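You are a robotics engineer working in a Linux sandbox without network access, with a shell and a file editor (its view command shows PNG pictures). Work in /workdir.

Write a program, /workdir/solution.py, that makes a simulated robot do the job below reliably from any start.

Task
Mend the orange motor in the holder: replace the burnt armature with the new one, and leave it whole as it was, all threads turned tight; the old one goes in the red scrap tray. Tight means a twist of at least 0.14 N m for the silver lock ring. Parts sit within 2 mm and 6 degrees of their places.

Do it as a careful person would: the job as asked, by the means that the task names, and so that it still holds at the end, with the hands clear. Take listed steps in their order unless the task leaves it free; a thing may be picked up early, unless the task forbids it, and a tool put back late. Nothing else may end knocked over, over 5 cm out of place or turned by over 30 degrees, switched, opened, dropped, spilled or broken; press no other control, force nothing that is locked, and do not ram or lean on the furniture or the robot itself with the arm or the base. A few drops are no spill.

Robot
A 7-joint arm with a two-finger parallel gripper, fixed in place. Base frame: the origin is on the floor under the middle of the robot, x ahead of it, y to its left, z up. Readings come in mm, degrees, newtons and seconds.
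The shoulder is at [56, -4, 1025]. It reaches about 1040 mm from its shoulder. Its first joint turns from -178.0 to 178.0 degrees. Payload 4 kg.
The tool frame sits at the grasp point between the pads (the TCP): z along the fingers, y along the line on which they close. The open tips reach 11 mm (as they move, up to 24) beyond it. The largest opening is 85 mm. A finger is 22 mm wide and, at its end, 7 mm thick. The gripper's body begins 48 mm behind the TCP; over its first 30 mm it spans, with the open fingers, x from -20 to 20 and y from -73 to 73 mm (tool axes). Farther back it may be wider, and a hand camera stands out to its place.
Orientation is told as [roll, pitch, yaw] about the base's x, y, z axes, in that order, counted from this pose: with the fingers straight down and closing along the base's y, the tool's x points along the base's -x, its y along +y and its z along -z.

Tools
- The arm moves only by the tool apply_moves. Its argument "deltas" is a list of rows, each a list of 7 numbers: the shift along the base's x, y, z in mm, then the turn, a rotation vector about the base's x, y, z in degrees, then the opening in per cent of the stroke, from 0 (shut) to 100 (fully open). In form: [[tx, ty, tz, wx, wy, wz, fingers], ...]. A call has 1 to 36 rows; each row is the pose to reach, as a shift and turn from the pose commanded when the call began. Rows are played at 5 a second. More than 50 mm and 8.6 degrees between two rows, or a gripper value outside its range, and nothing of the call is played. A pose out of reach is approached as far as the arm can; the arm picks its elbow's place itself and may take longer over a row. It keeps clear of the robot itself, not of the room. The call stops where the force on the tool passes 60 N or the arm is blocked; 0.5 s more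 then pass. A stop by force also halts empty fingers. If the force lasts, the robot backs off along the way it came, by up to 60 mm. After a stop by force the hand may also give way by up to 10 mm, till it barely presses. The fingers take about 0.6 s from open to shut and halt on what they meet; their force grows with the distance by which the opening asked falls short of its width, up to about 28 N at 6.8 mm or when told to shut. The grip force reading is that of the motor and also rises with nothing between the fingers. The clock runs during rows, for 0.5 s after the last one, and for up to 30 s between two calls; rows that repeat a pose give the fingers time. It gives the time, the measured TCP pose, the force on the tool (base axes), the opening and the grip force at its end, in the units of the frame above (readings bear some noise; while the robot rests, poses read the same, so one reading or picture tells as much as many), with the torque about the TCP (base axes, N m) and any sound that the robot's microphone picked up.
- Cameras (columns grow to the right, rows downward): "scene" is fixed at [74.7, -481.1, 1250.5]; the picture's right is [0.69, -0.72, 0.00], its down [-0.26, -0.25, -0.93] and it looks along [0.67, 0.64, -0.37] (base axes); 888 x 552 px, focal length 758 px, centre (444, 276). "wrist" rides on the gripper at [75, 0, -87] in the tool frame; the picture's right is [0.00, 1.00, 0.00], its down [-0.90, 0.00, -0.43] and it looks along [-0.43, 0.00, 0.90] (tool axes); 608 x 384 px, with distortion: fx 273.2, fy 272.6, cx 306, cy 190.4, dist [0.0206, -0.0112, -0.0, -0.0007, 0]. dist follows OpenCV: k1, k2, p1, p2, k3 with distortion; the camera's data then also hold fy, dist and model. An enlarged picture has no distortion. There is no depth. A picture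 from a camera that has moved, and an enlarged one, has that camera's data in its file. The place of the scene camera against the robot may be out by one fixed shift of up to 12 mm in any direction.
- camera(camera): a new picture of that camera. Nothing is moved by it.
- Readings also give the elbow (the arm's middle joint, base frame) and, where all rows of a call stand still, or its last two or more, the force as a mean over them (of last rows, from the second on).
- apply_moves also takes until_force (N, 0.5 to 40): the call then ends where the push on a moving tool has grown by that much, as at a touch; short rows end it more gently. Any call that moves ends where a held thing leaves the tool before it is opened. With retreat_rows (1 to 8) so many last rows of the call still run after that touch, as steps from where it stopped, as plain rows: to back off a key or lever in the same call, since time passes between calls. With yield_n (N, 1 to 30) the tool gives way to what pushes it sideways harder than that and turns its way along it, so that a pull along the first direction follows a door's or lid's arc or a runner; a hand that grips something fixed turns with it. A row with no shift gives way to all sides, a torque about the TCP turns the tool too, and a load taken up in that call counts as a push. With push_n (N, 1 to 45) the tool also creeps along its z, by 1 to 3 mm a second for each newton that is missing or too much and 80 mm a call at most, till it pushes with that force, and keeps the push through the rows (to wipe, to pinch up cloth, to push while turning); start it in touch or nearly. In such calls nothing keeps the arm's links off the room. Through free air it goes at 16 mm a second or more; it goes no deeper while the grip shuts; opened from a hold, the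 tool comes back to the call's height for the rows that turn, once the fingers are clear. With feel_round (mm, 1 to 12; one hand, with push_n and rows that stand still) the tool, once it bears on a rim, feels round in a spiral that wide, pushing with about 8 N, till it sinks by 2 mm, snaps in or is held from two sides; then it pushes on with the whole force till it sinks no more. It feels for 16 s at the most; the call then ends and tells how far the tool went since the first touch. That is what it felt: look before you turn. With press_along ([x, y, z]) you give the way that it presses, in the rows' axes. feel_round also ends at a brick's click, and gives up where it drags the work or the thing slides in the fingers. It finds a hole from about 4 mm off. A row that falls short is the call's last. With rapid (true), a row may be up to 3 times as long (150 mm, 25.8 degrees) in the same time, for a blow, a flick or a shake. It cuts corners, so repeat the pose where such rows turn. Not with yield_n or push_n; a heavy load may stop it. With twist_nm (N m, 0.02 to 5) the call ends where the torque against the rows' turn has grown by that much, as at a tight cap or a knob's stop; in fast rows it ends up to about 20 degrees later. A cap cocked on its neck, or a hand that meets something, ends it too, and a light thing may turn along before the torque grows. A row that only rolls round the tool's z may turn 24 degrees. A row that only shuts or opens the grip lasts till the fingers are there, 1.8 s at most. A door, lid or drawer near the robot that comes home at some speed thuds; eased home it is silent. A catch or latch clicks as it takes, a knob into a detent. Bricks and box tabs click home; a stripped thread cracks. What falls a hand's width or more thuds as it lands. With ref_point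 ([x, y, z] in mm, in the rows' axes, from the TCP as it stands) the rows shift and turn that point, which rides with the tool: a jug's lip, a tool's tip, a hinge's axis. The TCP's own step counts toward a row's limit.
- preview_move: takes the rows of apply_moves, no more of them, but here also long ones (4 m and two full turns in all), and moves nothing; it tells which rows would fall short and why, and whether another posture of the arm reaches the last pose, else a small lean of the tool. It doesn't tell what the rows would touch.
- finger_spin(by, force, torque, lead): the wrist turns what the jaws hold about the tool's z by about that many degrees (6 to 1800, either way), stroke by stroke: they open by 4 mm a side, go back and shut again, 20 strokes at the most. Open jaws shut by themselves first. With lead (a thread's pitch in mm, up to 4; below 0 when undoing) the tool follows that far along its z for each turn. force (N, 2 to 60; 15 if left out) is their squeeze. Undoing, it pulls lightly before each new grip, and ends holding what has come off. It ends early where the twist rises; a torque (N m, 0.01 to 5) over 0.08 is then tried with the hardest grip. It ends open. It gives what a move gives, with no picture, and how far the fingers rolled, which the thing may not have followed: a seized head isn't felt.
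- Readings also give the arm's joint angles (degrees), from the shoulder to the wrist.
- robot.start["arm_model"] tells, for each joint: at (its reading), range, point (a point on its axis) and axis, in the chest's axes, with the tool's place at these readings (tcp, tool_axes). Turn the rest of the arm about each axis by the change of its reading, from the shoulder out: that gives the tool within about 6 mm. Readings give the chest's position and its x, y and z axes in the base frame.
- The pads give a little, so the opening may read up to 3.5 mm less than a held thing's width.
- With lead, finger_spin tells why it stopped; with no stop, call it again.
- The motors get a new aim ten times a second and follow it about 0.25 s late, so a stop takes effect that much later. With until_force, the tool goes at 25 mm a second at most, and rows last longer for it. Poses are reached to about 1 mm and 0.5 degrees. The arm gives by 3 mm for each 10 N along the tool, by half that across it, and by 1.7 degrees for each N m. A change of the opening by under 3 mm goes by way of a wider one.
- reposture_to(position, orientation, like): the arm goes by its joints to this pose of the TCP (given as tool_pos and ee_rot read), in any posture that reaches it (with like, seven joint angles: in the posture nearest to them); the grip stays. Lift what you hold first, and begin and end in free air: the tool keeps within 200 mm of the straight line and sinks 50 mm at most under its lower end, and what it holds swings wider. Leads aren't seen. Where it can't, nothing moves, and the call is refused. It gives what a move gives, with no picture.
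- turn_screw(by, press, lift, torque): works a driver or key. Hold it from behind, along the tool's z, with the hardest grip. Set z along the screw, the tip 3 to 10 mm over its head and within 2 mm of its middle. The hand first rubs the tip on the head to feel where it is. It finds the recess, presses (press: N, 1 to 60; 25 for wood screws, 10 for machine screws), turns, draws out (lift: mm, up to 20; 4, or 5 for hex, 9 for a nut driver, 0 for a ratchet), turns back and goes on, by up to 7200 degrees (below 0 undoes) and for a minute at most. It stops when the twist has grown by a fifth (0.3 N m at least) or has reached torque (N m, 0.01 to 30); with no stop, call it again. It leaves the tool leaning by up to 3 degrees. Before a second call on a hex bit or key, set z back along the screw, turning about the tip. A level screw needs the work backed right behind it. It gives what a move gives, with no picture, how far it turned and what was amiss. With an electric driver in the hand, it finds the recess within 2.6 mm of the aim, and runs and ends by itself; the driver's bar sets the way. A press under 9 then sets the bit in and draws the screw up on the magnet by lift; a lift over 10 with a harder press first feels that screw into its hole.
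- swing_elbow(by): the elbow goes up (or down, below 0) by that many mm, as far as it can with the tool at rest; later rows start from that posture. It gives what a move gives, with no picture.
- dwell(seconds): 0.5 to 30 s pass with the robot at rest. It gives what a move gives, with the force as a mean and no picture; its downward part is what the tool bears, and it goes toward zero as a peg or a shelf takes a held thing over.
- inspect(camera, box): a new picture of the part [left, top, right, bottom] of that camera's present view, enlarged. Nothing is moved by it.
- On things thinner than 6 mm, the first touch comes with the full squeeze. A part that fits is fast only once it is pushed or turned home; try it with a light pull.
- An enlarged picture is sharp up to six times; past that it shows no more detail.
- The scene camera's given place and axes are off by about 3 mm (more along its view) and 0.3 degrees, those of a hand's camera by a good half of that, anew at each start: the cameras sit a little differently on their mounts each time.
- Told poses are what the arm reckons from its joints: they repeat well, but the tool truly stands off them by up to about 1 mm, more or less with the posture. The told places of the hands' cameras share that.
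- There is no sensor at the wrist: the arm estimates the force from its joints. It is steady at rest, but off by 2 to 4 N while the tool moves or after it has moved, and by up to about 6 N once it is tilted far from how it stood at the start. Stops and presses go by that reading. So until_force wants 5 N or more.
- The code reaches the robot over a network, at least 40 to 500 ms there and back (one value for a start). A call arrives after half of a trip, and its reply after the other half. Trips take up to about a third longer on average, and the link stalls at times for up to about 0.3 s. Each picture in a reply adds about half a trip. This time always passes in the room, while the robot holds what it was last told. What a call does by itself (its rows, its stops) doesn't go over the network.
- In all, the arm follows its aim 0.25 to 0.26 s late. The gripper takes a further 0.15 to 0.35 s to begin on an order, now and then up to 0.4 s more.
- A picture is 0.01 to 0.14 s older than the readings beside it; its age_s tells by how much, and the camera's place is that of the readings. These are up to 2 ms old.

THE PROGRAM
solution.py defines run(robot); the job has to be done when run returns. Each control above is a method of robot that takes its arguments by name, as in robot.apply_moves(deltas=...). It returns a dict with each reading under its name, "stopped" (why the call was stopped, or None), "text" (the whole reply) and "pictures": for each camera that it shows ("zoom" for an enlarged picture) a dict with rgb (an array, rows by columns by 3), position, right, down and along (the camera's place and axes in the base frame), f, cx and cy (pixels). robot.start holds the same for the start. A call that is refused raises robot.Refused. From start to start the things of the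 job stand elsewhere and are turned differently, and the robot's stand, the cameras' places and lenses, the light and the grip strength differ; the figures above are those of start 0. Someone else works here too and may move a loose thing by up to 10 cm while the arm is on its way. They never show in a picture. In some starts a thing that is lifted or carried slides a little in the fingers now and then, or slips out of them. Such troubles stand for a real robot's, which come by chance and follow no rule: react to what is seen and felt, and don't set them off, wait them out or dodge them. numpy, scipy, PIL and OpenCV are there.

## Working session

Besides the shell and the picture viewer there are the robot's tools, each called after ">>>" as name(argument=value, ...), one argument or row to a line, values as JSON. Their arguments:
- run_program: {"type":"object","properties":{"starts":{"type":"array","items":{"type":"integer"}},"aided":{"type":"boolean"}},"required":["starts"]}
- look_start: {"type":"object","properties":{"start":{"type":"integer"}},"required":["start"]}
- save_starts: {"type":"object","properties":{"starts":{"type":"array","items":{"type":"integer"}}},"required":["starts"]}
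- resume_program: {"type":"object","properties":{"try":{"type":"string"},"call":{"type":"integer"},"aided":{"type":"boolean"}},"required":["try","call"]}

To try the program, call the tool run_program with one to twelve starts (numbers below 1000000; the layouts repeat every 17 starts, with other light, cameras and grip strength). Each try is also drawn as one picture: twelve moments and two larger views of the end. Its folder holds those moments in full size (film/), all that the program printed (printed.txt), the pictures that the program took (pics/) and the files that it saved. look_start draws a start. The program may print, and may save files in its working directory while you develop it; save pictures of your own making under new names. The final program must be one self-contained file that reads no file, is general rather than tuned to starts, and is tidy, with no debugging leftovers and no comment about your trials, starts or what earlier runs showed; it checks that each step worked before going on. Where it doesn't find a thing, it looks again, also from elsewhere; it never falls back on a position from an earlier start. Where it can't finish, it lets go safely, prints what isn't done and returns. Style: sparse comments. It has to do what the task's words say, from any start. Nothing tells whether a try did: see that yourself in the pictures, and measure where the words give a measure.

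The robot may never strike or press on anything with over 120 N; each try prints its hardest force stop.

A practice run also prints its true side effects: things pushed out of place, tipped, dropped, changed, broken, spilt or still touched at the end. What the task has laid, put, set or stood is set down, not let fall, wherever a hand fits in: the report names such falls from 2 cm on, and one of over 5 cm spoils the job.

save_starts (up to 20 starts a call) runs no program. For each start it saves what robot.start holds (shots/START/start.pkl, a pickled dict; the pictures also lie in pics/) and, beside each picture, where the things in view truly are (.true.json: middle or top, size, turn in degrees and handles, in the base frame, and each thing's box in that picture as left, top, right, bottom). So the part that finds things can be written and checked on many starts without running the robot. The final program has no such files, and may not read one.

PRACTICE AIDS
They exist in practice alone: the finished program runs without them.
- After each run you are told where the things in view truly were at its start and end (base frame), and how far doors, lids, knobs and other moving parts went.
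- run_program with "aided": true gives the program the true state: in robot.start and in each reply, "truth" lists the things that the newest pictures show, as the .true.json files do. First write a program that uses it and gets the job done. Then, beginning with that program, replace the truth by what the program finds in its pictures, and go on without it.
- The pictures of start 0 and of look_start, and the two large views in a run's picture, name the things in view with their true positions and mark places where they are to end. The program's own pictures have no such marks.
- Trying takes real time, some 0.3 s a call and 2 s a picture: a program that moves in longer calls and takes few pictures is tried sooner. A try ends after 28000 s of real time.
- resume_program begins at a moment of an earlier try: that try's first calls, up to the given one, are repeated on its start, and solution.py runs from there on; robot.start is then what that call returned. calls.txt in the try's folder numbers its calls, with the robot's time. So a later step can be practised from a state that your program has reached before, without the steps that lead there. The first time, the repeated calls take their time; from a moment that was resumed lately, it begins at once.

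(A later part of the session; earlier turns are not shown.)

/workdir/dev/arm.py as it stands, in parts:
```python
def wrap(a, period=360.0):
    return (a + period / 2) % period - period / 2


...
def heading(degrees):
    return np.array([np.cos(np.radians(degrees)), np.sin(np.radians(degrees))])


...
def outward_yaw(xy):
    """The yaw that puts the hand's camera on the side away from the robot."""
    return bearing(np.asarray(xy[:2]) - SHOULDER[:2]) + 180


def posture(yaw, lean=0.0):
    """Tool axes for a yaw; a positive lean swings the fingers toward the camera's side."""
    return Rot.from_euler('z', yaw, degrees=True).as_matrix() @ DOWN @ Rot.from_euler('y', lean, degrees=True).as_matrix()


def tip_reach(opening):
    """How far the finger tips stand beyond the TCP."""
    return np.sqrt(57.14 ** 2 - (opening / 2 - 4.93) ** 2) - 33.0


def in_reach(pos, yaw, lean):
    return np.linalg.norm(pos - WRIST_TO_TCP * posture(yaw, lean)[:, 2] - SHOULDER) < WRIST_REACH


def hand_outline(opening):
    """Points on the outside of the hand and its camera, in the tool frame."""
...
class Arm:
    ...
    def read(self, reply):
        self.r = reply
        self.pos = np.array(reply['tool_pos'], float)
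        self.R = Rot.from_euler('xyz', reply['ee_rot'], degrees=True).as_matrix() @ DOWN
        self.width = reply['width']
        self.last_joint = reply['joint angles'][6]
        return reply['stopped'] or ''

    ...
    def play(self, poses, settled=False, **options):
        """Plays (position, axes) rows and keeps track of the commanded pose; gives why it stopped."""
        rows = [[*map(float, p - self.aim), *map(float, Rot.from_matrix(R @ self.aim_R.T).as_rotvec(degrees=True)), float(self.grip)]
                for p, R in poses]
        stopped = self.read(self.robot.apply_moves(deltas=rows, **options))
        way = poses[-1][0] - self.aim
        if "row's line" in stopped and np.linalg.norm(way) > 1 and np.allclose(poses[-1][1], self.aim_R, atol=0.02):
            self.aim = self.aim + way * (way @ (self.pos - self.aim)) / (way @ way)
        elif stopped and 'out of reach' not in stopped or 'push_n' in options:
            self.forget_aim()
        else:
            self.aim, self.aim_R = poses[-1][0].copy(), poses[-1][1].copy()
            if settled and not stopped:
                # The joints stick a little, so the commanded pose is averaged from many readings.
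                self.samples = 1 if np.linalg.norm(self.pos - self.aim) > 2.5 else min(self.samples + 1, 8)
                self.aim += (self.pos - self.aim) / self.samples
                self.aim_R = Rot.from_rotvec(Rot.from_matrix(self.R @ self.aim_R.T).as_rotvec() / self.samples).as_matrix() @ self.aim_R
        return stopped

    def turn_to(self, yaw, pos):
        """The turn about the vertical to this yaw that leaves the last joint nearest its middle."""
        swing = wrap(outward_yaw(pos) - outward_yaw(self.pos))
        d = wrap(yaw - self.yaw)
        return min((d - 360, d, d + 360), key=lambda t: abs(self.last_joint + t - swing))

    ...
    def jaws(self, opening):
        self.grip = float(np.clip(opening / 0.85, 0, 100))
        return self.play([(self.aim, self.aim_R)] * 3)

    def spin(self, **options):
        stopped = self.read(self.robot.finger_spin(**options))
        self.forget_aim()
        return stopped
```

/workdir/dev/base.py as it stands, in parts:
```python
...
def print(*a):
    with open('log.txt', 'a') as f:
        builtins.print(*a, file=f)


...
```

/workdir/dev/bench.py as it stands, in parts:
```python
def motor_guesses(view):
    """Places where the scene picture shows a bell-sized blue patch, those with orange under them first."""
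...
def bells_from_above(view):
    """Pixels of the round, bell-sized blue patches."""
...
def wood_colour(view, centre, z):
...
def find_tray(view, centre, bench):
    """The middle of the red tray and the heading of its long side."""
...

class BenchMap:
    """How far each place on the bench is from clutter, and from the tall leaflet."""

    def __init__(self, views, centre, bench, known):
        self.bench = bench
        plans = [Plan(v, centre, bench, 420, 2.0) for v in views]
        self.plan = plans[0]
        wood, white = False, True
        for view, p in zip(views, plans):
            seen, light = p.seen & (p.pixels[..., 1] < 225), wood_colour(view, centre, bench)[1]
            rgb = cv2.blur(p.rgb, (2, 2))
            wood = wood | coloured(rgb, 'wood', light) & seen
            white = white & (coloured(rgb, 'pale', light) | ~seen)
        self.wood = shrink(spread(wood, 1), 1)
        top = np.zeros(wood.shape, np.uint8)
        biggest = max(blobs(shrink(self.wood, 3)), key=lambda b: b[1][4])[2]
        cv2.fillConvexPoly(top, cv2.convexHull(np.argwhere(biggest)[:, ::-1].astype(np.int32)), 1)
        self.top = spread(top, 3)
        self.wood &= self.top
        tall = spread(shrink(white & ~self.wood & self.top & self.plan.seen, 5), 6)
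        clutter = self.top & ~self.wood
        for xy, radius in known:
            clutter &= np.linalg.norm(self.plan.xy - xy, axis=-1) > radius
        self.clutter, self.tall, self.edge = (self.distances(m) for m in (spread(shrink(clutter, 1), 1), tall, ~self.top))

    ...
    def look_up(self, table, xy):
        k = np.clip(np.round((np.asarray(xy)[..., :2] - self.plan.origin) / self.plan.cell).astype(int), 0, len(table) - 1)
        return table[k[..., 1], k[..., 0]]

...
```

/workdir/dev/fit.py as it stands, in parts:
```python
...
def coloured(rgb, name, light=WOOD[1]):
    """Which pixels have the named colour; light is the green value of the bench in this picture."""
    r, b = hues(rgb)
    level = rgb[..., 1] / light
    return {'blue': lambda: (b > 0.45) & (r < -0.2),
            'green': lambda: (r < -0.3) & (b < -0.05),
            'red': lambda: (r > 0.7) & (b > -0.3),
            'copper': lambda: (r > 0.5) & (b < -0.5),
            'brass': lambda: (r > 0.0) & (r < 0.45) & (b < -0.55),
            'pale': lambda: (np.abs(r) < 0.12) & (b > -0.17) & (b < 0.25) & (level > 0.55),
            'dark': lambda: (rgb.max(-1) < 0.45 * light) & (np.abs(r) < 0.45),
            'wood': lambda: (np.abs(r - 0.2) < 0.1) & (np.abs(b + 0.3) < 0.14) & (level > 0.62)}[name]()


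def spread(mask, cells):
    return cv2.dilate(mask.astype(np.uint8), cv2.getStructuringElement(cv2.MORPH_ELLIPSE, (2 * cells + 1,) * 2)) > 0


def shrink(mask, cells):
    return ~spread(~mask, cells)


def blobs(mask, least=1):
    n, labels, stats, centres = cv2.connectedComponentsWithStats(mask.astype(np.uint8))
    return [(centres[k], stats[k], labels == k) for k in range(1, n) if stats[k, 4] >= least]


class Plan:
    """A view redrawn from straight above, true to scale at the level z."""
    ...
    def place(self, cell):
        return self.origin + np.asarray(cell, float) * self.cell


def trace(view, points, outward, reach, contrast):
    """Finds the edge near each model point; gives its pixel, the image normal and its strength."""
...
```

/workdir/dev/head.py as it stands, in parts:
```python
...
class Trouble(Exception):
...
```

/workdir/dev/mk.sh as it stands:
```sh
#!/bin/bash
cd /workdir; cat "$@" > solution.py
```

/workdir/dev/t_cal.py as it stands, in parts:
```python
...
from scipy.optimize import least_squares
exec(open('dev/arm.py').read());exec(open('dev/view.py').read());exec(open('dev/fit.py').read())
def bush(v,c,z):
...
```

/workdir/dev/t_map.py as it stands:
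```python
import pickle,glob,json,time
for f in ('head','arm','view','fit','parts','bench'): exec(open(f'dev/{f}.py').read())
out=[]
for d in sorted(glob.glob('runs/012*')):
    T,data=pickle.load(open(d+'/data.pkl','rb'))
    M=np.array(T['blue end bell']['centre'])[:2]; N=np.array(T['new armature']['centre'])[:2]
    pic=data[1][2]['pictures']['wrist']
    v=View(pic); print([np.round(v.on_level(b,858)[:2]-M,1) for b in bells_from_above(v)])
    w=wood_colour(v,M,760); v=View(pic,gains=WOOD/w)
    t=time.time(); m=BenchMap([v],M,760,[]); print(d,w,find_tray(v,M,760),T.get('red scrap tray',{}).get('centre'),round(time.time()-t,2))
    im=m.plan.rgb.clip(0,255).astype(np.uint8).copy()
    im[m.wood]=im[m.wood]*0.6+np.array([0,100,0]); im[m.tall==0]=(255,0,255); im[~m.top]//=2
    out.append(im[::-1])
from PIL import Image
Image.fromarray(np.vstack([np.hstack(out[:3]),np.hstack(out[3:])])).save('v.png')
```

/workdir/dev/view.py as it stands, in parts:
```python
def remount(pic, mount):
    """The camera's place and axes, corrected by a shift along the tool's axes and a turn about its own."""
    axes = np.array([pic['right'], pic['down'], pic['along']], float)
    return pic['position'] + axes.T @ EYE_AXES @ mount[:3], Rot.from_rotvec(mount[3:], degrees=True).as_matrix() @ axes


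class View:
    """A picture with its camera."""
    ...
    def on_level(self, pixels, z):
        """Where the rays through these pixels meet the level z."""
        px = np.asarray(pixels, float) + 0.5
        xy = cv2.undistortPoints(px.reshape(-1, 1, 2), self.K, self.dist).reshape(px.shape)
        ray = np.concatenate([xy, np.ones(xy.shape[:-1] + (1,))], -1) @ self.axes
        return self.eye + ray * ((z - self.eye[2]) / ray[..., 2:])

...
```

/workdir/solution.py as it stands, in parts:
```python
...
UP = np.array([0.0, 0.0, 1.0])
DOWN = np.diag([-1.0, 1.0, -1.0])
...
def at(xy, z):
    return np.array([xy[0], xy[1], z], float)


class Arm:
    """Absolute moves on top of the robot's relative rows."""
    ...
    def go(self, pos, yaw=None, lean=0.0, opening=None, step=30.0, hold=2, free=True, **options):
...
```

View /workdir/v.png

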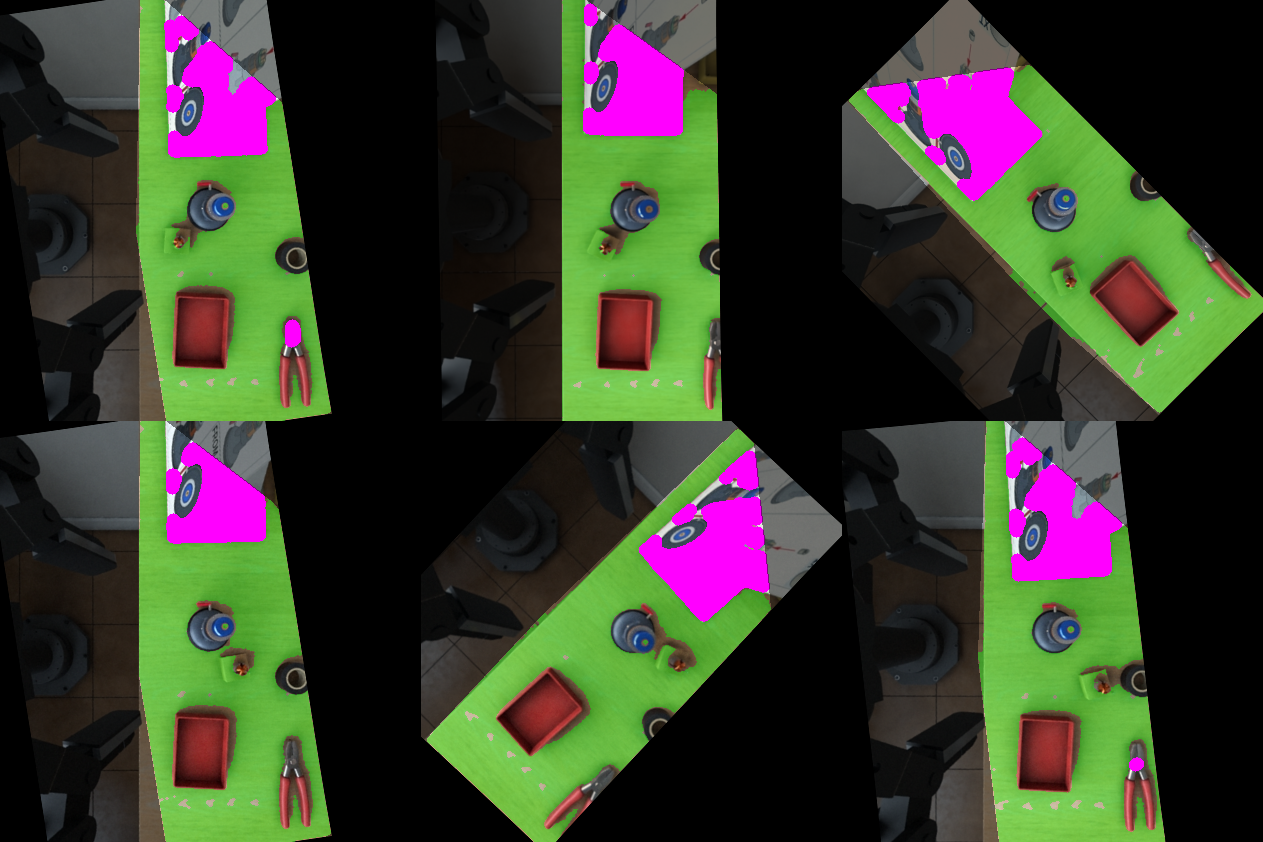

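```bash
cd /workdir; python3 - <<'E'
s=open('dev/bench.py').read()
s=s.replace("""            wood = wood | coloured(rgb, 'wood', light) & seen
""","""            wood = wood | bare(rgb, light) & seen
""").replace("""        self.wood = shrink(spread(wood, 1), 1)
        top = np.zeros(wood.shape, np.uint8)
        biggest = max(blobs(shrink(self.wood, 3)), key=lambda b: b[1][4])[2]
""","""        top = np.zeros(wood.shape, np.uint8)
        biggest = max(blobs(shrink(wood, 2)), key=lambda b: b[1][4])[2]
""").replace("""        self.wood &= self.top
        tall = spread(shrink(white & ~self.wood & self.top & self.plan.seen, 5), 6)
""","""        self.wood = wood & self.top
        tall = np.zeros(wood.shape, np.uint8)
        for _, _, mask in blobs(shrink(white & ~wood & self.top & self.plan.seen, 2), 1000):
            cv2.fillConvexPoly(tall, cv2.convexHull(np.argwhere(mask)[:, ::-1].astype(np.int32)), 1)
        tall = spread(tall, 2)
""").replace('''class BenchMap:''','''def bare(rgb, light):
    """Cells of a plan that show plain wood, away from any sharp edge."""
    shade = np.log(cv2.GaussianBlur(rgb[..., 1], (0, 0), 1.0) + 5)
    return coloured(rgb, 'wood', light) & (np.hypot(*np.gradient(shade)) < 0.05)


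class BenchMap:''')
open('dev/bench.py','w').write(s)
s=open('dev/fit.py').read()
s=s.replace("(np.abs(r - 0.2) < 0.1) & (np.abs(b + 0.3) < 0.14) & (level > 0.62)","(np.abs(r - 0.19) < 0.11) & (np.abs(b + 0.28) < 0.16) & (level > 0.55)")
open('dev/fit.py','w').write(s)
E
python3 dev/t_map.py >/dev/null
cat > dev/calib.py <<'E'


def find_bush(view, near, z):
    """The middle of the brass bush on the bell, at the level z."""
    plan = Plan(view, near, z, 18, 0.2)
    discs = [box for _, box, _ in blobs(shrink(plan.rgb[..., 0] - plan.rgb[..., 2] > 15, 1), 400)
             if np.abs(box[2:4] * plan.cell - 10).max() < 2.5]
    if len(discs) != 1:
        return None
    circle = np.array([*plan.place(discs[0][:2] + (discs[0][2:4] - 1) / 2), 5.0])
    outward = np.array([at(heading(a), 0) for a in range(0, 360, 6)])
    for reach in (1.2, 0.5):
        edge, _ = trace(view, at(circle, z) + circle[2] * outward, outward, reach, np.array([1.0, 0.3, 0.0]))
        fit = least_squares(lambda c: np.linalg.norm(edge[:, :2] - c[:2], axis=1) - c[2], circle, loss='soft_l1', f_scale=0.05)
        circle = fit.x
    return at(circle, z) if np.median(np.abs(fit.fun)) < 0.08 else None


def solve_mount(sightings, z=None):
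    """The bush's place and the camera's mounting error, from (picture, direction in camera axes) pairs."""
    def misses(q):
        out = []
        for pic, ray in sightings:
            eye, axes = remount(pic, q[3:])
            v = axes @ (q[:3] - eye)
            out += list((v[:2] - ray[:2] / ray[2] * v[2]) / 0.12)
        return np.concatenate([out, q[3:6] / 2.0, q[6:] / 0.18, [0.0 if z is None else (q[2] - z) / 0.2]])
    pic, ray = sightings[-1]
    eye, axes = remount(pic, np.zeros(6))
    fit = least_squares(misses, np.concatenate([eye + ray @ axes, np.zeros(6)]), x_scale=[1] * 6 + [0.1] * 3)
    return fit.x[:3], fit.x[3:], 0.12 * np.abs(fit.fun[:2 * len(sightings)]).max()
E
cat > dev/job.py <<'E'


class Slipped(Exception):
    pass


class Job:
    def __init__(self, robot):
        self.robot, self.arm = robot, Arm(robot)
        self.mount, self.gains, self.bench = np.zeros(6), 1.0, USUAL_BENCH
        self.motor = self.map = self.tray = None
        self.stack = [BURNT, PLATE, SPACER, BELL, RING]
        self.places = {}
        self.held = None

    # Looking

    def look(self):
        return View(self.robot.camera(camera='wrist')['pictures']['wrist'], self.mount, self.gains)

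    def zoom(self, point, span):
        v = EYE_AXES @ (self.arm.R.T @ (point - self.arm.pos) - EYE - self.mount[:3])
        lens = self.robot.start['pictures']['wrist']
        size = np.array(lens['rgb'].shape[1::-1], float)
        half = size / 2 * np.clip(lens['f'] * span / v[2] / size[1], 1 / 6, 1)
        middle = np.clip([lens['cx'], lens['cy']] + lens['f'] * v[:2] / v[2], half, size - half)
        box = [int(round(b)) for b in (*(middle - half), *(middle + half))]
        return View(self.robot.inspect(camera='wrist', box=box)['pictures']['zoom'], self.mount, self.gains)

    def overlook(self, xy, aside=0.0):
        """A picture straight down on the bench around xy, from above everything on it."""
        yaw = outward_yaw(xy)
        pos = at(xy + 130 * heading(yaw) + aside * heading(yaw + 90), self.bench + 292)
        self.rise()
        self.move(pos, yaw, 25.0, opening=None if self.held else 85.0, step=25.0 if self.held else 40.0)
        return self.look()

    def find_motor(self):
        guesses = motor_guesses(View(self.robot.start['pictures']['scene']))[:3]
        for near in guesses + [SHOULDER[:2] + 620 * heading(a) for a in (0, -35, 35, -70, 70)]:
            first = self.overlook(near)
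            seen = sorted((first.on_level(p, self.bench + 98) for p in bells_from_above(first)), key=lambda p: gap(p, near))
            for point in seen[:3]:
                # A drawing of the motor on the leaflet shifts differently between two views than the motor does.
                second = self.overlook(point[:2], 70.0)
                again = [second.on_level(p, self.bench + 98) for p in bells_from_above(second)]
                match = [p for p in again if gap(p, point) < 3 + 0.03 * gap(first.eye, second.eye)]
                if match:
                    self.motor = (match[0][:2] + point[:2]) / 2
                    self.gains = WOOD / wood_colour(second, self.motor, self.bench)
                    return
        raise Trouble('the motor is not to be found')

    def survey(self):
        views = [self.overlook(self.motor, aside) for aside in (110.0, -20.0)]
        self.note_loose_parts(views)
        known = [(self.motor, 52.0)] + [(xy, self.footprint(part)[0][0] + 10) for part, xy in self.places.items()]
        self.map = BenchMap(views, self.motor, self.bench, known)
        self.tray = next(filter(None, (find_tray(v, self.motor, self.bench) for v in views)), self.tray)
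        return views

    def calibrate(self):
        """Finds the motor's axis, the bench's height and the camera's true place on the hand."""
        sightings, near = [], self.motor
        yaw = outward_yaw(self.motor)
        for turn, back, height in ((0, 0, 190), (0, 55, 150), (0, 0, 128), (0, -25, 150), (110, 0, 128), (180, 0, 160), (180, 0, 128)):
            self.travel(at(near + back * heading(yaw), self.bench + height), yaw + turn, 0.0, 85.0)
            view = self.zoom(at(near, self.bench + BUSH_TOP), 50)
            bush = find_bush(view, near, self.bench + BUSH_TOP)
            if bush is not None:
                sightings.append((view.pic, view.axes @ (bush - view.eye)))
                near = bush[:2] if len(sightings) == 1 else near
        if len(sightings) < 5:
            raise Trouble("the motor's top is not to be seen clearly")
        bush, self.mount, _ = solve_mount(sightings)
        self.motor, self.bench = bush[:2], bush[2] - BUSH_TOP
        self.feel_bench()
        bush, self.mount, miss = solve_mount(sightings, self.bench + BUSH_TOP)
        self.motor = bush[:2]
        if miss > 0.8:
            raise Trouble('the views of the motor do not agree')

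    def feel_bench(self):
        for _ in range(3):
            xy, yaw = self.free_spot(SPACER)
            self.travel(at(xy, self.carry_height()), yaw, 0.0, 0.0)
            if self.spot_is_bare(xy):
                self.move(at(xy, self.bench + tip_reach(0) + 10))
                self.arm.go(at(xy, self.bench + tip_reach(0) - 8), step=1.0, hold=0, until_force=5)
                felt = self.arm.pos[2] - tip_reach(0)
                if abs(felt - self.bench) < 7:
                    self.bench = self.map.bench = felt
                    return
            self.survey()
        raise Trouble('no bare place on the bench to feel')

    # Getting about

    @staticmethod
    def footprint(part):
        return [(34.0, 21.0), (12.0, 80.0)] if part is NEW else [(part.radius, part.height)]

    def posts(self, leave_out=None):
        posts = [(self.motor, 48.0, 24.0), (self.motor, 27.0, 55.0), (self.motor, 22.0, 86.0), (self.motor, 15.0, 106.0)]
        return posts + [(xy, *size) for part, xy in self.places.items() if part is not leave_out for size in self.footprint(part)]

    def hand_room(self, pos, yaw, lean, opening, leave_out=None):
        return self.map.room(np.asarray(pos)[..., None, :] + hand_outline(opening) @ posture(yaw, lean).T, self.posts(leave_out))

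    def carry_height(self):
        below = 0.0 if self.held is None else max(0.0, self.foot[2])
        return self.bench + max(SHAFT_TOP + 40, (SHAFT_TOP + 14 if self.held not in (NEW, BURNT) else CAN_RIM + 12) + below)

    def move(self, pos, yaw=None, lean=None, **options):
        stopped = self.arm.go(pos, yaw, lean, **options)
        self.check_hold(stopped)
        if stopped and np.linalg.norm(self.arm.pos - pos) > 4:
            raise Trouble(f'the arm was stopped on its way ({stopped})')

    def check_hold(self, stopped=''):
        if self.held and (self.arm.width < self.held.width - 3 or 'left the' in stopped):
            raise Slipped

    def rise(self, step=12.0):
        if self.arm.aim[2] < self.carry_height() - 1:
            self.move(at(self.arm.aim, self.carry_height()), step=step, hold=0)

    def travel(self, pos, yaw, lean=0.0, opening=None):
        """Up, across and down; the hand turns away from the leaflet where it would swing too near."""
        arm = self.arm
        if gap(arm.aim, pos) > 60 or abs(wrap(yaw - arm.yaw)) > 10 or arm.aim[2] < self.bench + SHAFT_TOP + 15:
            self.rise()
        over = at(pos, max(pos[2], min(self.carry_height(), arm.aim[2] + 1)))
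        step = 18.0 if self.held else 35.0
        turn = arm.turn_to(yaw, pos)
        route = [arm.aim + (over - arm.aim) * s + hand_outline(85) @ posture(arm.yaw + turn * s, lean).T for s in np.linspace(0, 1, 20)]
        if abs(turn) > 25 and self.map.look_up(self.map.tall, np.array(route)).min() < 15:
            hub = at(self.motor + 75 * heading(outward_yaw(self.motor) + 60), max(over[2], self.carry_height()))
            self.move(hub, lean=lean, step=step, hold=0)
            self.move(hub, yaw, hold=0)
        self.move(over, yaw, lean, opening=opening, step=step, hold=3)
        if over[2] > pos[2] + 0.5:
            self.move(pos, step=step / 2, hold=3)

    def free_spot(self, part):
        """The bare place near the motor with the most room for this part and the hand."""
        k = np.arange(-180, 181, 10.0)
        xy = np.stack(np.meshgrid(k, k), -1).reshape(-1, 2) + self.motor
        reach = np.linalg.norm(xy - SHOULDER[:2], axis=1)
        xy = xy[(reach < 690) & (reach > 380) & (self.map.look_up(self.map.edge, xy) > part.radius + 30)]
        foot = np.column_stack([xy, np.full(len(xy), self.bench)])
        own = self.map.room(foot[:, None], self.posts()) - part.radius
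        best = None
        for turn in (0, -30, 30, -60, 60, -90, 90):
            yaw = outward_yaw(self.motor) + turn
            hand = self.hand_room(foot + UP * (part.tips + tip_reach(part.width)), yaw, 0.0, part.width + 18)
            merit = np.minimum(np.minimum(own, hand + 8), 30) - 0.04 * np.linalg.norm(xy - self.motor, axis=1) - 0.03 * abs(turn)
            merit += 0.05 * np.minimum(self.map.look_up(self.map.edge, xy), 80)
            k = merit.argmax()
            if min(own[k], hand[k]) > 5 and (best is None or merit[k] > best[0]):
                best = merit[k], xy[k], yaw
        if best is None:
            raise Trouble(f'no room on the bench for the {part.name}')
        return best[1:]

    def spot_is_bare(self, xy):
        view = self.look()
        plan = Plan(view, xy, self.bench, 24, 2.0)
        open_to_view = plan.seen & (plan.pixels[..., 1] < 180)
        wood = coloured(cv2.blur(plan.rgb, (2, 2)), 'wood', 0.7 * wood_colour(view, xy, self.bench)[1])
        return np.sum(open_to_view & ~wood) < 20

    # Taking hold

    def grasp_pose(self, part, foot, yaw, lean):
        tips = foot + UP * (part.tips + 8 * np.sin(np.radians(abs(lean))))
        return tips - tip_reach(part.width) * posture(yaw, lean)[:, 2]

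    def choose_grasp(self, part, foot, yaws):
        """The yaw and lean, within reach, with the most room round the hand."""
        options = []
        for yaw in yaws:
            leans = [lean for lean in (0, 6, -6, 12, -12, 18, -18, 24, -24)
                     if in_reach(at(self.grasp_pose(part, foot, yaw, lean), self.bench + (168 if part.height > 50 else 148)), yaw, lean)]
            if leans:
                room = self.hand_room(self.grasp_pose(part, foot, yaw, leans[0]), yaw, leans[0], part.width + 16, part)
                options.append((min(room, 14) - 0.4 * abs(leans[0]) - 0.02 * abs(wrap(yaw - outward_yaw(foot))), yaw, leans[0]))
        if not options:
            raise Trouble(f'the {part.name} is out of reach')
        return max(options)[1:]

    def close_on(self, part, foot):
        arm = self.arm
        goal = self.grasp_pose(part, foot, arm.yaw, arm.lean)
        arm.go(goal, step=3.0, hold=3, until_force=8)
        if np.linalg.norm(arm.pos - goal) > 1.8:
            return False
        arm.jaws(0)
        if abs(arm.width - part.width) > 1.2:
            arm.jaws(part.width + 16)
            return False
        self.held = part
        self.foot, self.axis = arm.R.T @ (foot - arm.pos) * [1, 0, 1], arm.R.T @ UP
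        return True

    def let_go(self):
        part, self.held = self.held, None
        self.arm.jaws(self.arm.width + 14)
        self.move(self.arm.aim + UP * (part.height - part.tips + 8), step=6.0, hold=3)

    def upright_pose(self, foot, yaw):
        """The tool's position and lean that stand the held part upright at this place."""
        lean = np.degrees(np.arctan2(self.axis[0], -self.axis[2]))
        return foot - posture(yaw, lean) @ self.foot, lean

    def motor_yaw(self):
        return outward_yaw(self.motor)

    def take_from_motor(self, part):
        foot = at(self.motor, self.bench + part.seat)
        for _ in range(3):
            yaw = self.motor_yaw()
            self.travel(at(self.motor, self.bench + 135), yaw, 0.0, part.width + 16)
            seen = self.measure_standing(part, foot)
            if part is PLATE:
                self.plate_heading = self.plate_turn = seen.heading
                self.move(self.arm.aim, yaw + wrap(seen.heading - 90 - yaw, 180))
            self.move(self.grasp_pose(part, foot, 0, 0) + 8 * UP, step=8.0)
            if self.close_on(part, foot):
                self.stack.remove(part)
                self.rise(5.0)
                return
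        raise Trouble(f'the {part.name} cannot be gripped in the motor')

    def take_from_bench(self, part):
        for _ in range(6):
            if part not in self.places:
                self.search(part)
            foot = at(self.places[part], self.bench + BLOCK_FOOT * (part is NEW))
            yaws = [self.plate_turn - 90, self.plate_turn + 90] if part is PLATE else outward_yaw(foot) + np.arange(-150, 151, 15)
            yaw, lean = self.choose_grasp(part, foot, yaws)
            hover = self.grasp_pose(part, foot, yaw, lean) + UP * (part.height - part.tips + 14)
            self.travel(at(hover, self.carry_height()), yaw, lean, part.width + 16)
            if self.still_there(part, foot):
                self.move(hover, step=15.0, hold=3)
                seen = self.measure_standing(part, foot)
                if seen:
                    if part is PLATE:
                        self.plate_turn += wrap(seen.heading - self.plate_turn, 180)
                        yaw += wrap(self.plate_turn - 90 - yaw, 180)
                    self.move(at(self.grasp_pose(part, seen.foot, yaw, lean), hover[2] - 4), yaw)
                    if self.close_on(part, seen.foot):
                        del self.places[part]
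                        self.move(self.arm.aim + 20 * UP, step=4.0, hold=0)
                        return
            del self.places[part]
        raise Trouble(f'the {part.name} cannot be picked up')

    # Putting down

    def lower_to(self, foot, slack, step=1.5):
        """Lowers the held part till it touches; gives how far above this place its foot then is."""
        goal, _ = self.upright_pose(foot, self.arm.yaw)
        self.check_hold(self.arm.go(goal - slack * UP, step=step, hold=0, until_force=6))
        return self.arm.pos[2] - goal[2]

    def park(self, part):
        for _ in range(3):
            xy, yaw = self.free_spot(part)
            foot, yaw0 = at(xy, self.bench), self.arm.yaw
            pos, lean = self.upright_pose(foot, yaw)
            self.travel(at(pos, self.carry_height()), yaw, lean)
            if part is PLATE:
                self.plate_turn += wrap(yaw - yaw0)
            if self.spot_is_bare(xy):
                self.measure_held()
                pos, lean = self.upright_pose(foot, yaw)
                self.move(pos + 12 * UP, lean=lean, step=14.0, until_force=15)
                if abs(self.lower_to(foot, 6)) < 5:
                    self.let_go()
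                    self.places[part] = xy
                    return
            self.survey()
        raise Trouble(f'the {part.name} cannot be put down')

    def scrap(self):
        middle, long_side = self.tray
        options = []
        for k in range(4):
            way, lean = long_side + 90 * k, 42.0
            tips = at(middle - 14 * heading(way), self.bench + TRAY_FLOOR + 18)
            pos = tips - tip_reach(7.7) * posture(way + 180, lean)[:, 2]
            if in_reach(at(pos, self.carry_height()), way + 180, lean + 0) and abs(wrap(way + 180 - outward_yaw(middle))) < 135:
                room = min(self.hand_room(pos + 22 * UP, way + 180, lean, 25), 20)
                options.append((room + 6 * (k % 2 == 0) - 0.05 * abs(wrap(way + 180 - outward_yaw(middle))), way + 180, lean, pos))
        _, yaw, lean, pos = max(options, key=lambda o: o[0])
        self.travel(at(pos, self.carry_height()), yaw, 0.0)
        self.move(at(pos, self.carry_height()), yaw, lean)
        self.look()
        self.move(pos + 40 * UP, step=14.0)
        self.arm.go(pos, step=2.5, hold=0, until_force=6)
        self.held = None
        self.arm.jaws(24)
        self.move(self.arm.aim + 25 * (UP - self.arm.aim_R[:, 2]), step=8.0, hold=0)
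        self.rise()
        self.move(self.arm.aim, lean=0.0)
        self.look()

    def fit_in(self, part):
        seat = at(self.motor, self.bench + part.seat + 3.2 * (part is RING))
        yaw = self.motor_yaw()
        if part is PLATE:
            yaw = self.arm.yaw + wrap(self.plate_heading - self.plate_turn)
        pos, lean = self.upright_pose(seat, yaw)
        self.travel(at(pos, self.carry_height()), yaw, lean)
        self.measure_held()
        pos, lean = self.upright_pose(seat, yaw)
        entry = self.bench + (CAN_RIM if part is NEW else SHAFT_TOP) + 4 - seat[2]
        self.move(pos + entry * UP, lean=lean, step=4.0, hold=3)
        high = self.lower_to(seat, 4)
        if high > 1.5:
            raise Trouble(f'the {part.name} does not go in')
        self.let_go()
        self.stack.append(part)
        self.travel(at(self.motor, self.bench + 135), self.arm.yaw)
        self.measure_standing(part, seat)

    # The ring's thread

    def grip_ring(self, foot_height):
        self.travel(at(self.motor, self.bench + 135), self.motor_yaw(), 0.0, RING.width + 20)
        self.measure_standing(RING, at(self.motor, self.bench + foot_height))
        self.move(self.grasp_pose(RING, at(self.motor, self.bench + foot_height), 0, 0), step=6.0, hold=3)

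    def undo_ring(self):
        self.grip_ring(RING.seat)
        for _ in range(5):
            if 'come off' in self.arm.spin(by=-1800, force=40, lead=-1.0):
                self.arm.grip, self.held = 0.0, RING
                self.foot, self.axis = np.array([0, 0, tip_reach(RING.width) + RING.tips]), np.array([0, 0, -1.0])
                self.stack.remove(RING)
                self.move(at(self.motor, self.carry_height()), lean=0.0, step=4.0)
                return
        raise Trouble('the lock ring does not come off')

    def tighten_ring(self):
        self.grip_ring(RING.seat + 1.5)
        for _ in range(5):
            if 'torque' in self.arm.spin(by=1800, force=40, torque=0.3, lead=1.0):
                break
        self.arm.spin(by=90, force=40, torque=0.3, lead=1.0)
        self.arm.grip = 80.0
        self.rise()

    def mend(self):
        self.find_motor()
        self.survey()
        self.calibrate()
        self.undo_ring()
        self.park(RING)
        for part in (BELL, SPACER, PLATE):
            self.take_from_motor(part)
            self.park(part)
        self.survey()
        self.take_from_motor(BURNT)
        self.scrap()
        for part in (NEW, PLATE, SPACER, BELL, RING):
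            self.take_from_bench(part)
            self.fit_in(part)
        self.tighten_ring()
        self.survey()
E
cat > dev/dbg.py <<'E'


import builtins, pickle, traceback
TRUTH, DATA, STATE = {}, [], {}
KEYS = {'silver lock ring': 'lock ring', 'blue end bell': 'end bell', 'cream shaft spacer': 'spacer', 'green brush plate': 'brush plate',
        'burnt armature': 'burnt armature', 'new armature': 'new armature', 'red scrap tray': 'tray', 'beech block': 'block', 'motor leaflet': 'leaflet'}


def log(*a):
    with open('log.txt', 'a') as f:
        builtins.print(*[np.round(x, 2).tolist() if isinstance(x, (np.ndarray, float)) else x for x in a], file=f)


class Spy:
    def __init__(self, robot):
        self._r, self.start, self.Refused, self.n = robot, robot.start, robot.Refused, 0
        self.note('start', {}, robot.start)

    def note(self, name, kw, r):
        import sys
        job = STATE.get('job')
        frames = []
        f = sys._getframe()
        while f:
            if isinstance(f.f_locals.get('self'), Job) and f.f_code.co_name not in ('inner', 'mend'):
                frames.append(f.f_code.co_name)
            f = f.f_back
        where = '<'.join(frames)
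        moved = []
        for t in r.get('truth', []):
            k = KEYS.get(t['name'])
            if k and 'centre' in t:
                old = TRUTH.get(k)
                if old is None or np.abs(np.subtract(old['centre'], t['centre'])).max() > 1.5 or abs(old.get('tilt', 0) - t.get('tilt', 0)) > 2:
                    moved.append(k)
                TRUTH[k] = t
        held = job.held.name if job and job.held else None
        line = f"{self.n} t={r.get('clock', '')} {name} {where}"
        if 'tool_pos' in r and name not in ('camera', 'inspect'):
            line += f" pos={r['tool_pos']} rot={r['ee_rot']} F={r['contact_force']} w={r['width']} q7={r['joint angles'][6]}"
            skip = ('chest', 'elbow', 'joint', 'clock', 'tool_pos', 'ee_rot', 'contact_force', 'wrist_torque', 'width', 'grip_force', 'mean force')
            extra = ' | '.join(l for l in r['text'].splitlines() if not l.startswith(skip))
            extra = extra.replace("the force on the tool changed by as much as was asked; the commanded pose now lies on the row's line, as far along as the tool got", 'TOUCH')
            if extra:
                line += ' !! ' + extra
            if held in TRUTH and any(KEYS.get(t['name']) == held for t in r.get('truth', [])):
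                R = Rot.from_euler('xyz', r['ee_rot'], degrees=True).as_matrix() @ DOWN
                line += f" HELD {held} {np.round(R.T @ (np.array(TRUTH[held]['centre']) - r['tool_pos']), 1).tolist()} tilt {TRUTH[held].get('tilt')}"
        for k in moved:
            if k != held:
                line += f" MOVED {k} {TRUTH[k]['centre']} yaw {TRUTH[k].get('yaw')} tilt {TRUTH[k].get('tilt')}"
        log(line)
        if name in ('camera', 'inspect') and job:
            pic = dict(next(iter(r['pictures'].values())))
            pic['rgb'] = cv2.imencode('.png', np.asarray(pic['rgb'], np.uint8))[1]
            DATA.append(dict(n=self.n, where=where, pic=pic, held=held, truth=dict(TRUTH), pos=job.arm.pos, R=job.arm.R, width=job.arm.width,
                             mount=job.mount, gains=job.gains, bench=job.bench, motor=job.motor, tag=STATE.pop('tag', None),
                             foot=getattr(job, 'foot', None), axis=getattr(job, 'axis', None)))

    def __getattr__(self, name):
        def call(**kw):
            r = getattr(self._r, name)(**kw)
            self.n += 1
            self.note(name, kw, r)
            return r
        return call
E
cat > dev/stub.py <<'E'


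from types import SimpleNamespace


class Aided(Job):
    def true_xy(self, part):
        return np.array(TRUTH[part.name]['centre'][:2]) + getattr(self, 'bias', 0)

    def calibrate(self):
        super().calibrate()
        self.bias = self.motor - TRUTH['end bell']['centre'][:2]
        log('CAL', self.bias, self.bench, self.mount)

    def note_loose_parts(self, views):
        for part in [NEW] if self.map is None else list(self.places):
            self.places[part] = self.true_xy(part)

    def search(self, part):
        self.survey()
        self.places[part] = self.true_xy(part)
        if part is PLATE:
            self.plate_turn = TRUTH[part.name]['yaw']

    def still_there(self, part, foot):
        STATE['tag'] = part.name, foot
        self.zoom(foot, 110)
        return gap(self.true_xy(part), foot) < 5

    def measure_standing(self, part, foot):
        STATE['tag'] = part.name, foot
        self.zoom(foot + UP * min(part.height * 0.7, part.height - 3), 2 * part.radius + 20 if part.height < 50 else 56)
        if gap(self.true_xy(part), foot) < 6:
            return SimpleNamespace(foot=at(self.true_xy(part), foot[2]), heading=TRUTH[part.name]['yaw'])

    def measure_held(self):
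        part, a = self.held, self.arm
        STATE['tag'] = part.name, None
        self.zoom(a.pos + a.R @ (self.foot + self.axis * part.height * 0.6), 2 * part.radius + 20 if part.height < 50 else 70)


def run(robot):
    job = STATE['job'] = Aided(Spy(robot))
    try:
        job.mend()
    except Exception:
        log(traceback.format_exc()[-700:])
        job.look()
    pickle.dump(DATA, open('data.pkl', 'wb'))
E
dev/mk.sh dev/{head,arm,view,fit,parts,bench,calib,job,dbg,stub}.py; python3 -c "import solution"
```

```text
(no output)
```

>>> run_program(
  starts=[5,15],
  aided=true,
)

```text
start 5: the program ran to its end; ended at 499 s after 211 calls; force stops 0; side effects: lock ring is still touched; picture: runs/014_start5/film.png
truly, at the start (base frame, mm): new armature middle [658.0, -47.0, 802.0], turned -81.0 degrees; blue end bell middle [580.0, 55.0, 851.0], turned -90.0 degrees; silver lock ring middle [580.0, 55.0, 840.0], turned -90.0 degrees; red scrap tray top [560.0, -180.0, 764.0], turned -93.0 degrees
truly, at the end (base frame, mm): new armature middle [580.0, 55.0, 829.0], turned -70.0 degrees; blue end bell middle [580.0, 55.0, 851.0], turned -90.0 degrees; silver lock ring middle [580.0, 55.0, 843.0], turned 82.0 degrees; burnt armature middle [561.0, -175.0, 775.0], turned 177.0 degrees; red scrap tray top [560.0, -181.0, 764.0], turned -93.0 degrees; beech block middle [658.0, -47.0, 770.0], turned -73.0 degrees; insulating tape middle [745.0, -40.0, 769.0], turned 90.0 degrees; red scrap tray middle [560.0, -181.0, 772.0], turned -93.0 degrees; motor leaflet middle [583.0, 373.0, 893.0], turned -86.0 degrees; servo extension lead middle [859.0, 173.0, 761.0]; flat parts box lid middle [893.0, -17.0, 773.0],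 turned to -0.0 degrees (shut 0.0, open 170.0); flat parts box middle [893.0, -16.0, 765.0], turned 114.0 degrees; corner zip bag middle [845.0, 235.0, 761.0], turned 90.0 degrees; fan bag middle [893.0, 35.0, 762.0], turned 90.0 degrees; silver can motor middle [897.0, 130.0, 767.0], turned -10.0 degrees; purple speed controller middle [906.0, 84.0, 765.0], turned 62.0 degrees
truly, parts that move: flat parts box lid turns from 0 (shut) to 170 (open) degrees: -0 at the start, -0 to -0 on the way, -0 at the end

start 15: the program ran to its end; ended at 664 s after 223 calls; force stops 0; side effects: none; picture: runs/014_start15/film.png
truly, at the start (base frame, mm): new armature middle [778.0, 32.0, 802.0], turned -87.0 degrees; blue end bell middle [730.0, 105.0, 851.0], turned -90.0 degrees; silver lock ring middle [730.0, 105.0, 840.0], turned -90.0 degrees; red scrap tray top [710.0, -130.0, 764.0], turned -93.0 degrees; red scrap tray middle [710.0, -130.0, 772.0], turned -93.0 degrees
truly, at the end (base frame, mm): new armature middle [730.0, 105.0, 829.0], turned -80.0 degrees; blue end bell middle [730.0, 106.0, 851.0], turned 36.0 degrees; silver lock ring middle [730.0, 105.0, 840.0], turned 148.0 degrees; burnt armature middle [710.0, -124.0, 775.0], turned 178.0 degrees; red scrap tray top [710.0, -130.0, 764.0], turned -93.0 degrees; beech block middle [778.0, 31.0, 770.0], turned -79.0 degrees; red scrap tray middle [710.0, -130.0, 772.0], turned -93.0 degrees; insulating tape middle [895.0, 10.0, 769.0], turned 90.0 degrees
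truly, parts that move: flat parts box lid turns from 0 (shut) to 170 (open) degrees: -0 at the start, -0 to -0 on the way, -0 at the end
```

```bash
cd /workdir
for d in $(ls -d runs/* | tail -2); do echo $d; grep -E "!!|MOVED|CAL|Error|Trouble|Slipped|line " $d/log.txt | cut -c1-250 | sed 's/apply_moves //; s/rot=[^]]*\] //'; done
```

```text
runs/014_start15
0 t=0.0 start  pos=[424.5, -175.8, 1106.3] F=[0.0, 0.0, 0.0] w=85.2 q7=-146.4 MOVED new armature [778.0, 32.0, 802.0] yaw -87.0 tilt 0 MOVED end bell [730.0, 105.0, 851.0] yaw -90.0 tilt 0 MOVED lock ring [730.0, 105.0, 840.0] yaw
1 t=5.1 move<overlook<find_motor pos=[555.8, 24.7, 1064.8] F=[-1.1, 2.9, -0.9] w=85.2 q7=-52.4 MOVED block [778.0, 32.0, 770.0] yaw -79.0 tilt 0
11 t= inspect zoom<calibrate<calibrate MOVED burnt armature [730.0, 105.0, 829.0] yaw -90.0 tilt 0
12 t=19.1 move<travel<calibrate<calibrate pos=[673.2, 99.7, 909.9] F=[0.9, 1.7, 0.2] w=85.2 q7=-2.9 MOVED leaflet [740.0, 493.0, 893.0] yaw -89.0 tilt 0
13 t= inspect zoom<calibrate<calibrate MOVED spacer [730.0, 105.0, 852.0] yaw -90.0 tilt 0
33 t=54.4 feel_bench<calibrate<calibrate pos=[648.9, 165.4, 782.9] F=[-0.6, -0.3, 0.5] w=0.0 q7=-4.6 !! stopped in row 14: TOUCH
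CAL [-0.91, 0.32] 758.97 [0.95, 3.48, -1.0, -0.08, 0.03, 0.06]
39 t=133.7 finger_spin undo_ring pos=[729.2, 104.8, 860.4] F=[0.4, 0.0, 0.6] w=65.3 q7=161.5 !! fingers rolled: -711.0 | strokes: 6 MOVED lock ring [730.0, 105.0, 842.0] yaw -99.0 tilt 0
40 t=187.8 finger_spin undo_ring pos=[729.5, 104.1, 866.6] F=[-0.8, -0.7, -1.3] w=43.9 q7=161.6 !! fingers rolled: -540.0 | strokes: 4 | stopped: it has come off its thread and is still held MOVED lock ring [730.0, 105.0, 848.0] 
47 t=207.1 lower_to<park pos=[649.1, 185.7, 783.2] F=[1.0, 0.0, 0.1] w=43.9 q7=-5.4 !! stopped in row 12: TOUCH HELD lock ring [-0.1, -0.2, 18.2] tilt 0
59 t= camera look<spot_is_bare<park MOVED brush plate [730.0, 106.0, 843.0] yaw -90.0 tilt 0
62 t=237.3 lower_to<park pos=[659.5, 25.3, 787.1] F=[0.6, 0.5, 1.3] w=30.0 q7=8.7 !! stopped in row 12: TOUCH HELD end bell [0.6, -0.7, 16.1] tilt 0
77 t=267.6 lower_to<park pos=[629.6, 105.1, 785.4] F=[2.7, -0.4, -0.2] w=12.0 q7=26.8 !! stopped in row 13: TOUCH HELD spacer [1.6, 0.2, 21.4] tilt 1
93 t=299.9 lower_to<park pos=[710.1, 5.2, 786.8] F=[1.1, -0.8, 0.5] w=22.8 q7=10.0 !! stopped in row 12: TOUCH HELD brush plate [1.0, -0.6, 21.8] tilt 0
113 t=339.5 scrap pos=[710.8, -97.8, 799.1] F=[0.9, 2.2, -0.5] w=24.5 q7=-103.0 MOVED burnt armature [710.0, -124.0, 775.0] yaw 178.0 tilt 90
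149 t=410.8 lower_to<fit_in pos=[729.0, 105.0, 864.5] F=[1.3, 0.7, 1.2] w=22.8 q7=-8.5 !! stopped in row 24: TOUCH HELD brush plate [1.0, -1.0, 21.5] tilt 0
187 t=483.9 lower_to<fit_in pos=[728.9, 105.3, 867.3] F=[-1.0, 3.4, -0.5] w=30.0 q7=0.3 !! stopped in row 23: TOUCH HELD end bell [1.2, -0.5, 16.3] tilt 0
205 t=518.2 lower_to<fit_in pos=[729.3, 104.6, 860.5] F=[-0.6, 1.0, 1.1] w=43.9 q7=0.5 !! stopped in row 24: TOUCH HELD lock ring [0.7, -0.3, 17.5] tilt 0
216 t=599.6 finger_spin tighten_ring pos=[729.6, 104.7, 857.3] F=[-1.2, 0.3, -0.3] w=65.3 q7=-160.2 !! fingers rolled: 890.0 | strokes: 6 MOVED lock ring [730.0, 105.0, 841.0] yaw 76.0 tilt 0
217 t=641.9 finger_spin tighten_ring pos=[729.5, 104.9, 856.6] F=[-0.7, 0.0, 0.2] w=66.0 q7=-44.0 !! fingers rolled: 281.0 | strokes: 4 | stopped: the twist at the wrist rose to the torque asked for
218 t=655.6 finger_spin tighten_ring pos=[729.5, 104.8, 856.8] F=[-0.8, 0.4, 1.9] w=66.0 q7=-55.3 !! fingers rolled: 2.0 | strokes: 2 | stopped: the twist at the wrist rose to the torque asked for
runs/014_start5
0 t=0.0 start  pos=[362.9, 98.8, 1147.6] F=[0.0, 0.0, 0.0] w=85.0 q7=139.5 MOVED new armature [658.0, -47.0, 802.0] yaw -81.0 tilt 0 MOVED end bell [580.0, 55.0, 851.0] yaw -90.0 tilt 0 MOVED lock ring [580.0, 55.0, 840.0] yaw -90
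1 t=5.1 move<overlook<find_motor pos=[421.6, 30.8, 1069.8] F=[0.6, 1.2, 1.4] w=85.0 q7=68.9 MOVED block [658.0, -47.0, 770.0] yaw -73.0 tilt 0 MOVED tray [560.0, -180.0, 772.0] yaw -93.0 tilt 0 MOVED leaflet [583.
11 t= inspect zoom<calibrate<calibrate MOVED burnt armature [580.0, 55.0, 829.0] yaw -90.0 tilt 0
13 t= inspect zoom<calibrate<calibrate MOVED spacer [580.0, 55.0, 852.0] yaw -90.0 tilt 0
38 t=62.5 feel_bench<calibrate<calibrate pos=[680.8, 65.7, 783.8] F=[-1.7, 1.5, 0.6] w=0.0 q7=33.0 !! stopped in row 12: TOUCH
CAL [0.61, 0.67] 759.87 [-1.6, -0.64, -2.13, -0.09, -0.17, 0.26]
44 t=143.5 finger_spin undo_ring pos=[579.7, 55.4, 860.6] F=[-0.3, 0.2, 0.5] w=65.1 q7=169.7 !! fingers rolled: -741.0 | strokes: 6 MOVED lock ring [580.0, 55.0, 842.0] yaw -71.0 tilt 0
45 t=181.1 finger_spin undo_ring pos=[580.2, 55.2, 866.6] F=[0.0, 0.4, -0.2] w=44.1 q7=169.6 !! fingers rolled: -360.0 | strokes: 3 | stopped: it has come off its thread and is still held MOVED lock ring [580.0, 55.0, 848.0] yaw
52 t=201.0 lower_to<park pos=[510.6, -24.1, 783.6] F=[-1.1, -0.4, 0.5] w=44.1 q7=7.4 !! stopped in row 12: TOUCH HELD lock ring [-0.8, 0.8, 18.6] tilt 0
64 t= camera look<spot_is_bare<park MOVED brush plate [580.0, 55.0, 843.0] yaw -90.0 tilt 0
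67 t=230.3 lower_to<park pos=[690.9, 56.1, 787.9] F=[-0.8, 0.7, 0.6] w=30.1 q7=0.7 !! stopped in row 12: TOUCH HELD end bell [-1.1, 1.0, 16.9] tilt 0
82 t=260.0 lower_to<park pos=[481.3, 65.4, 785.8] F=[-1.2, 0.7, 1.4] w=11.9 q7=-52.5 !! stopped in row 11: TOUCH HELD spacer [-0.7, -0.0, 21.8] tilt 0
98 t=291.7 lower_to<park pos=[581.0, -44.1, 787.9] F=[-0.1, -0.4, 1.1] w=22.8 q7=35.1 !! stopped in row 12: TOUCH HELD brush plate [-1.4, 0.2, 22.9] tilt 0
118 t=330.9 scrap pos=[562.3, -148.1, 799.8] F=[-0.9, 1.1, 1.3] w=24.5 q7=-120.3 MOVED burnt armature [561.0, -175.0, 775.0] yaw 177.0 tilt 90
154 t=400.2 lower_to<fit_in pos=[580.4, 55.6, 865.2] F=[-0.1, -0.1, 0.4] w=22.8 q7=-16.5 !! stopped in row 24: TOUCH HELD brush plate [-0.4, 0.6, 22.2] tilt 0
174 t=433.5 lower_to<fit_in pos=[581.3, 55.8, 873.7] F=[-0.7, 1.0, 1.0] w=11.9 q7=-10.5 !! stopped in row 17: TOUCH HELD spacer [-1.5, 0.6, 21.7] tilt 0
192 t=466.0 lower_to<fit_in pos=[581.2, 55.9, 868.1] F=[0.4, 1.2, 0.5] w=30.1 q7=-9.9 !! stopped in row 23: TOUCH HELD end bell [-0.3, 0.9, 17.1] tilt 0
210 t=498.2 lower_to<fit_in pos=[580.3, 55.8, 864.1] F=[0.6, -0.2, 1.3] w=43.8 q7=-9.6 !! stopped in row 23: TOUCH HELD lock ring [-0.4, 0.7, 21.1] tilt 0
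  File "solution.py", line 893, in run
  File "solution.py", line 780, in mend
  File "solution.py", line 733, in fit_in
    raise Trouble(f'the {part.name} does not go in')
<run_path>.Trouble: the lock ring does not go in
```

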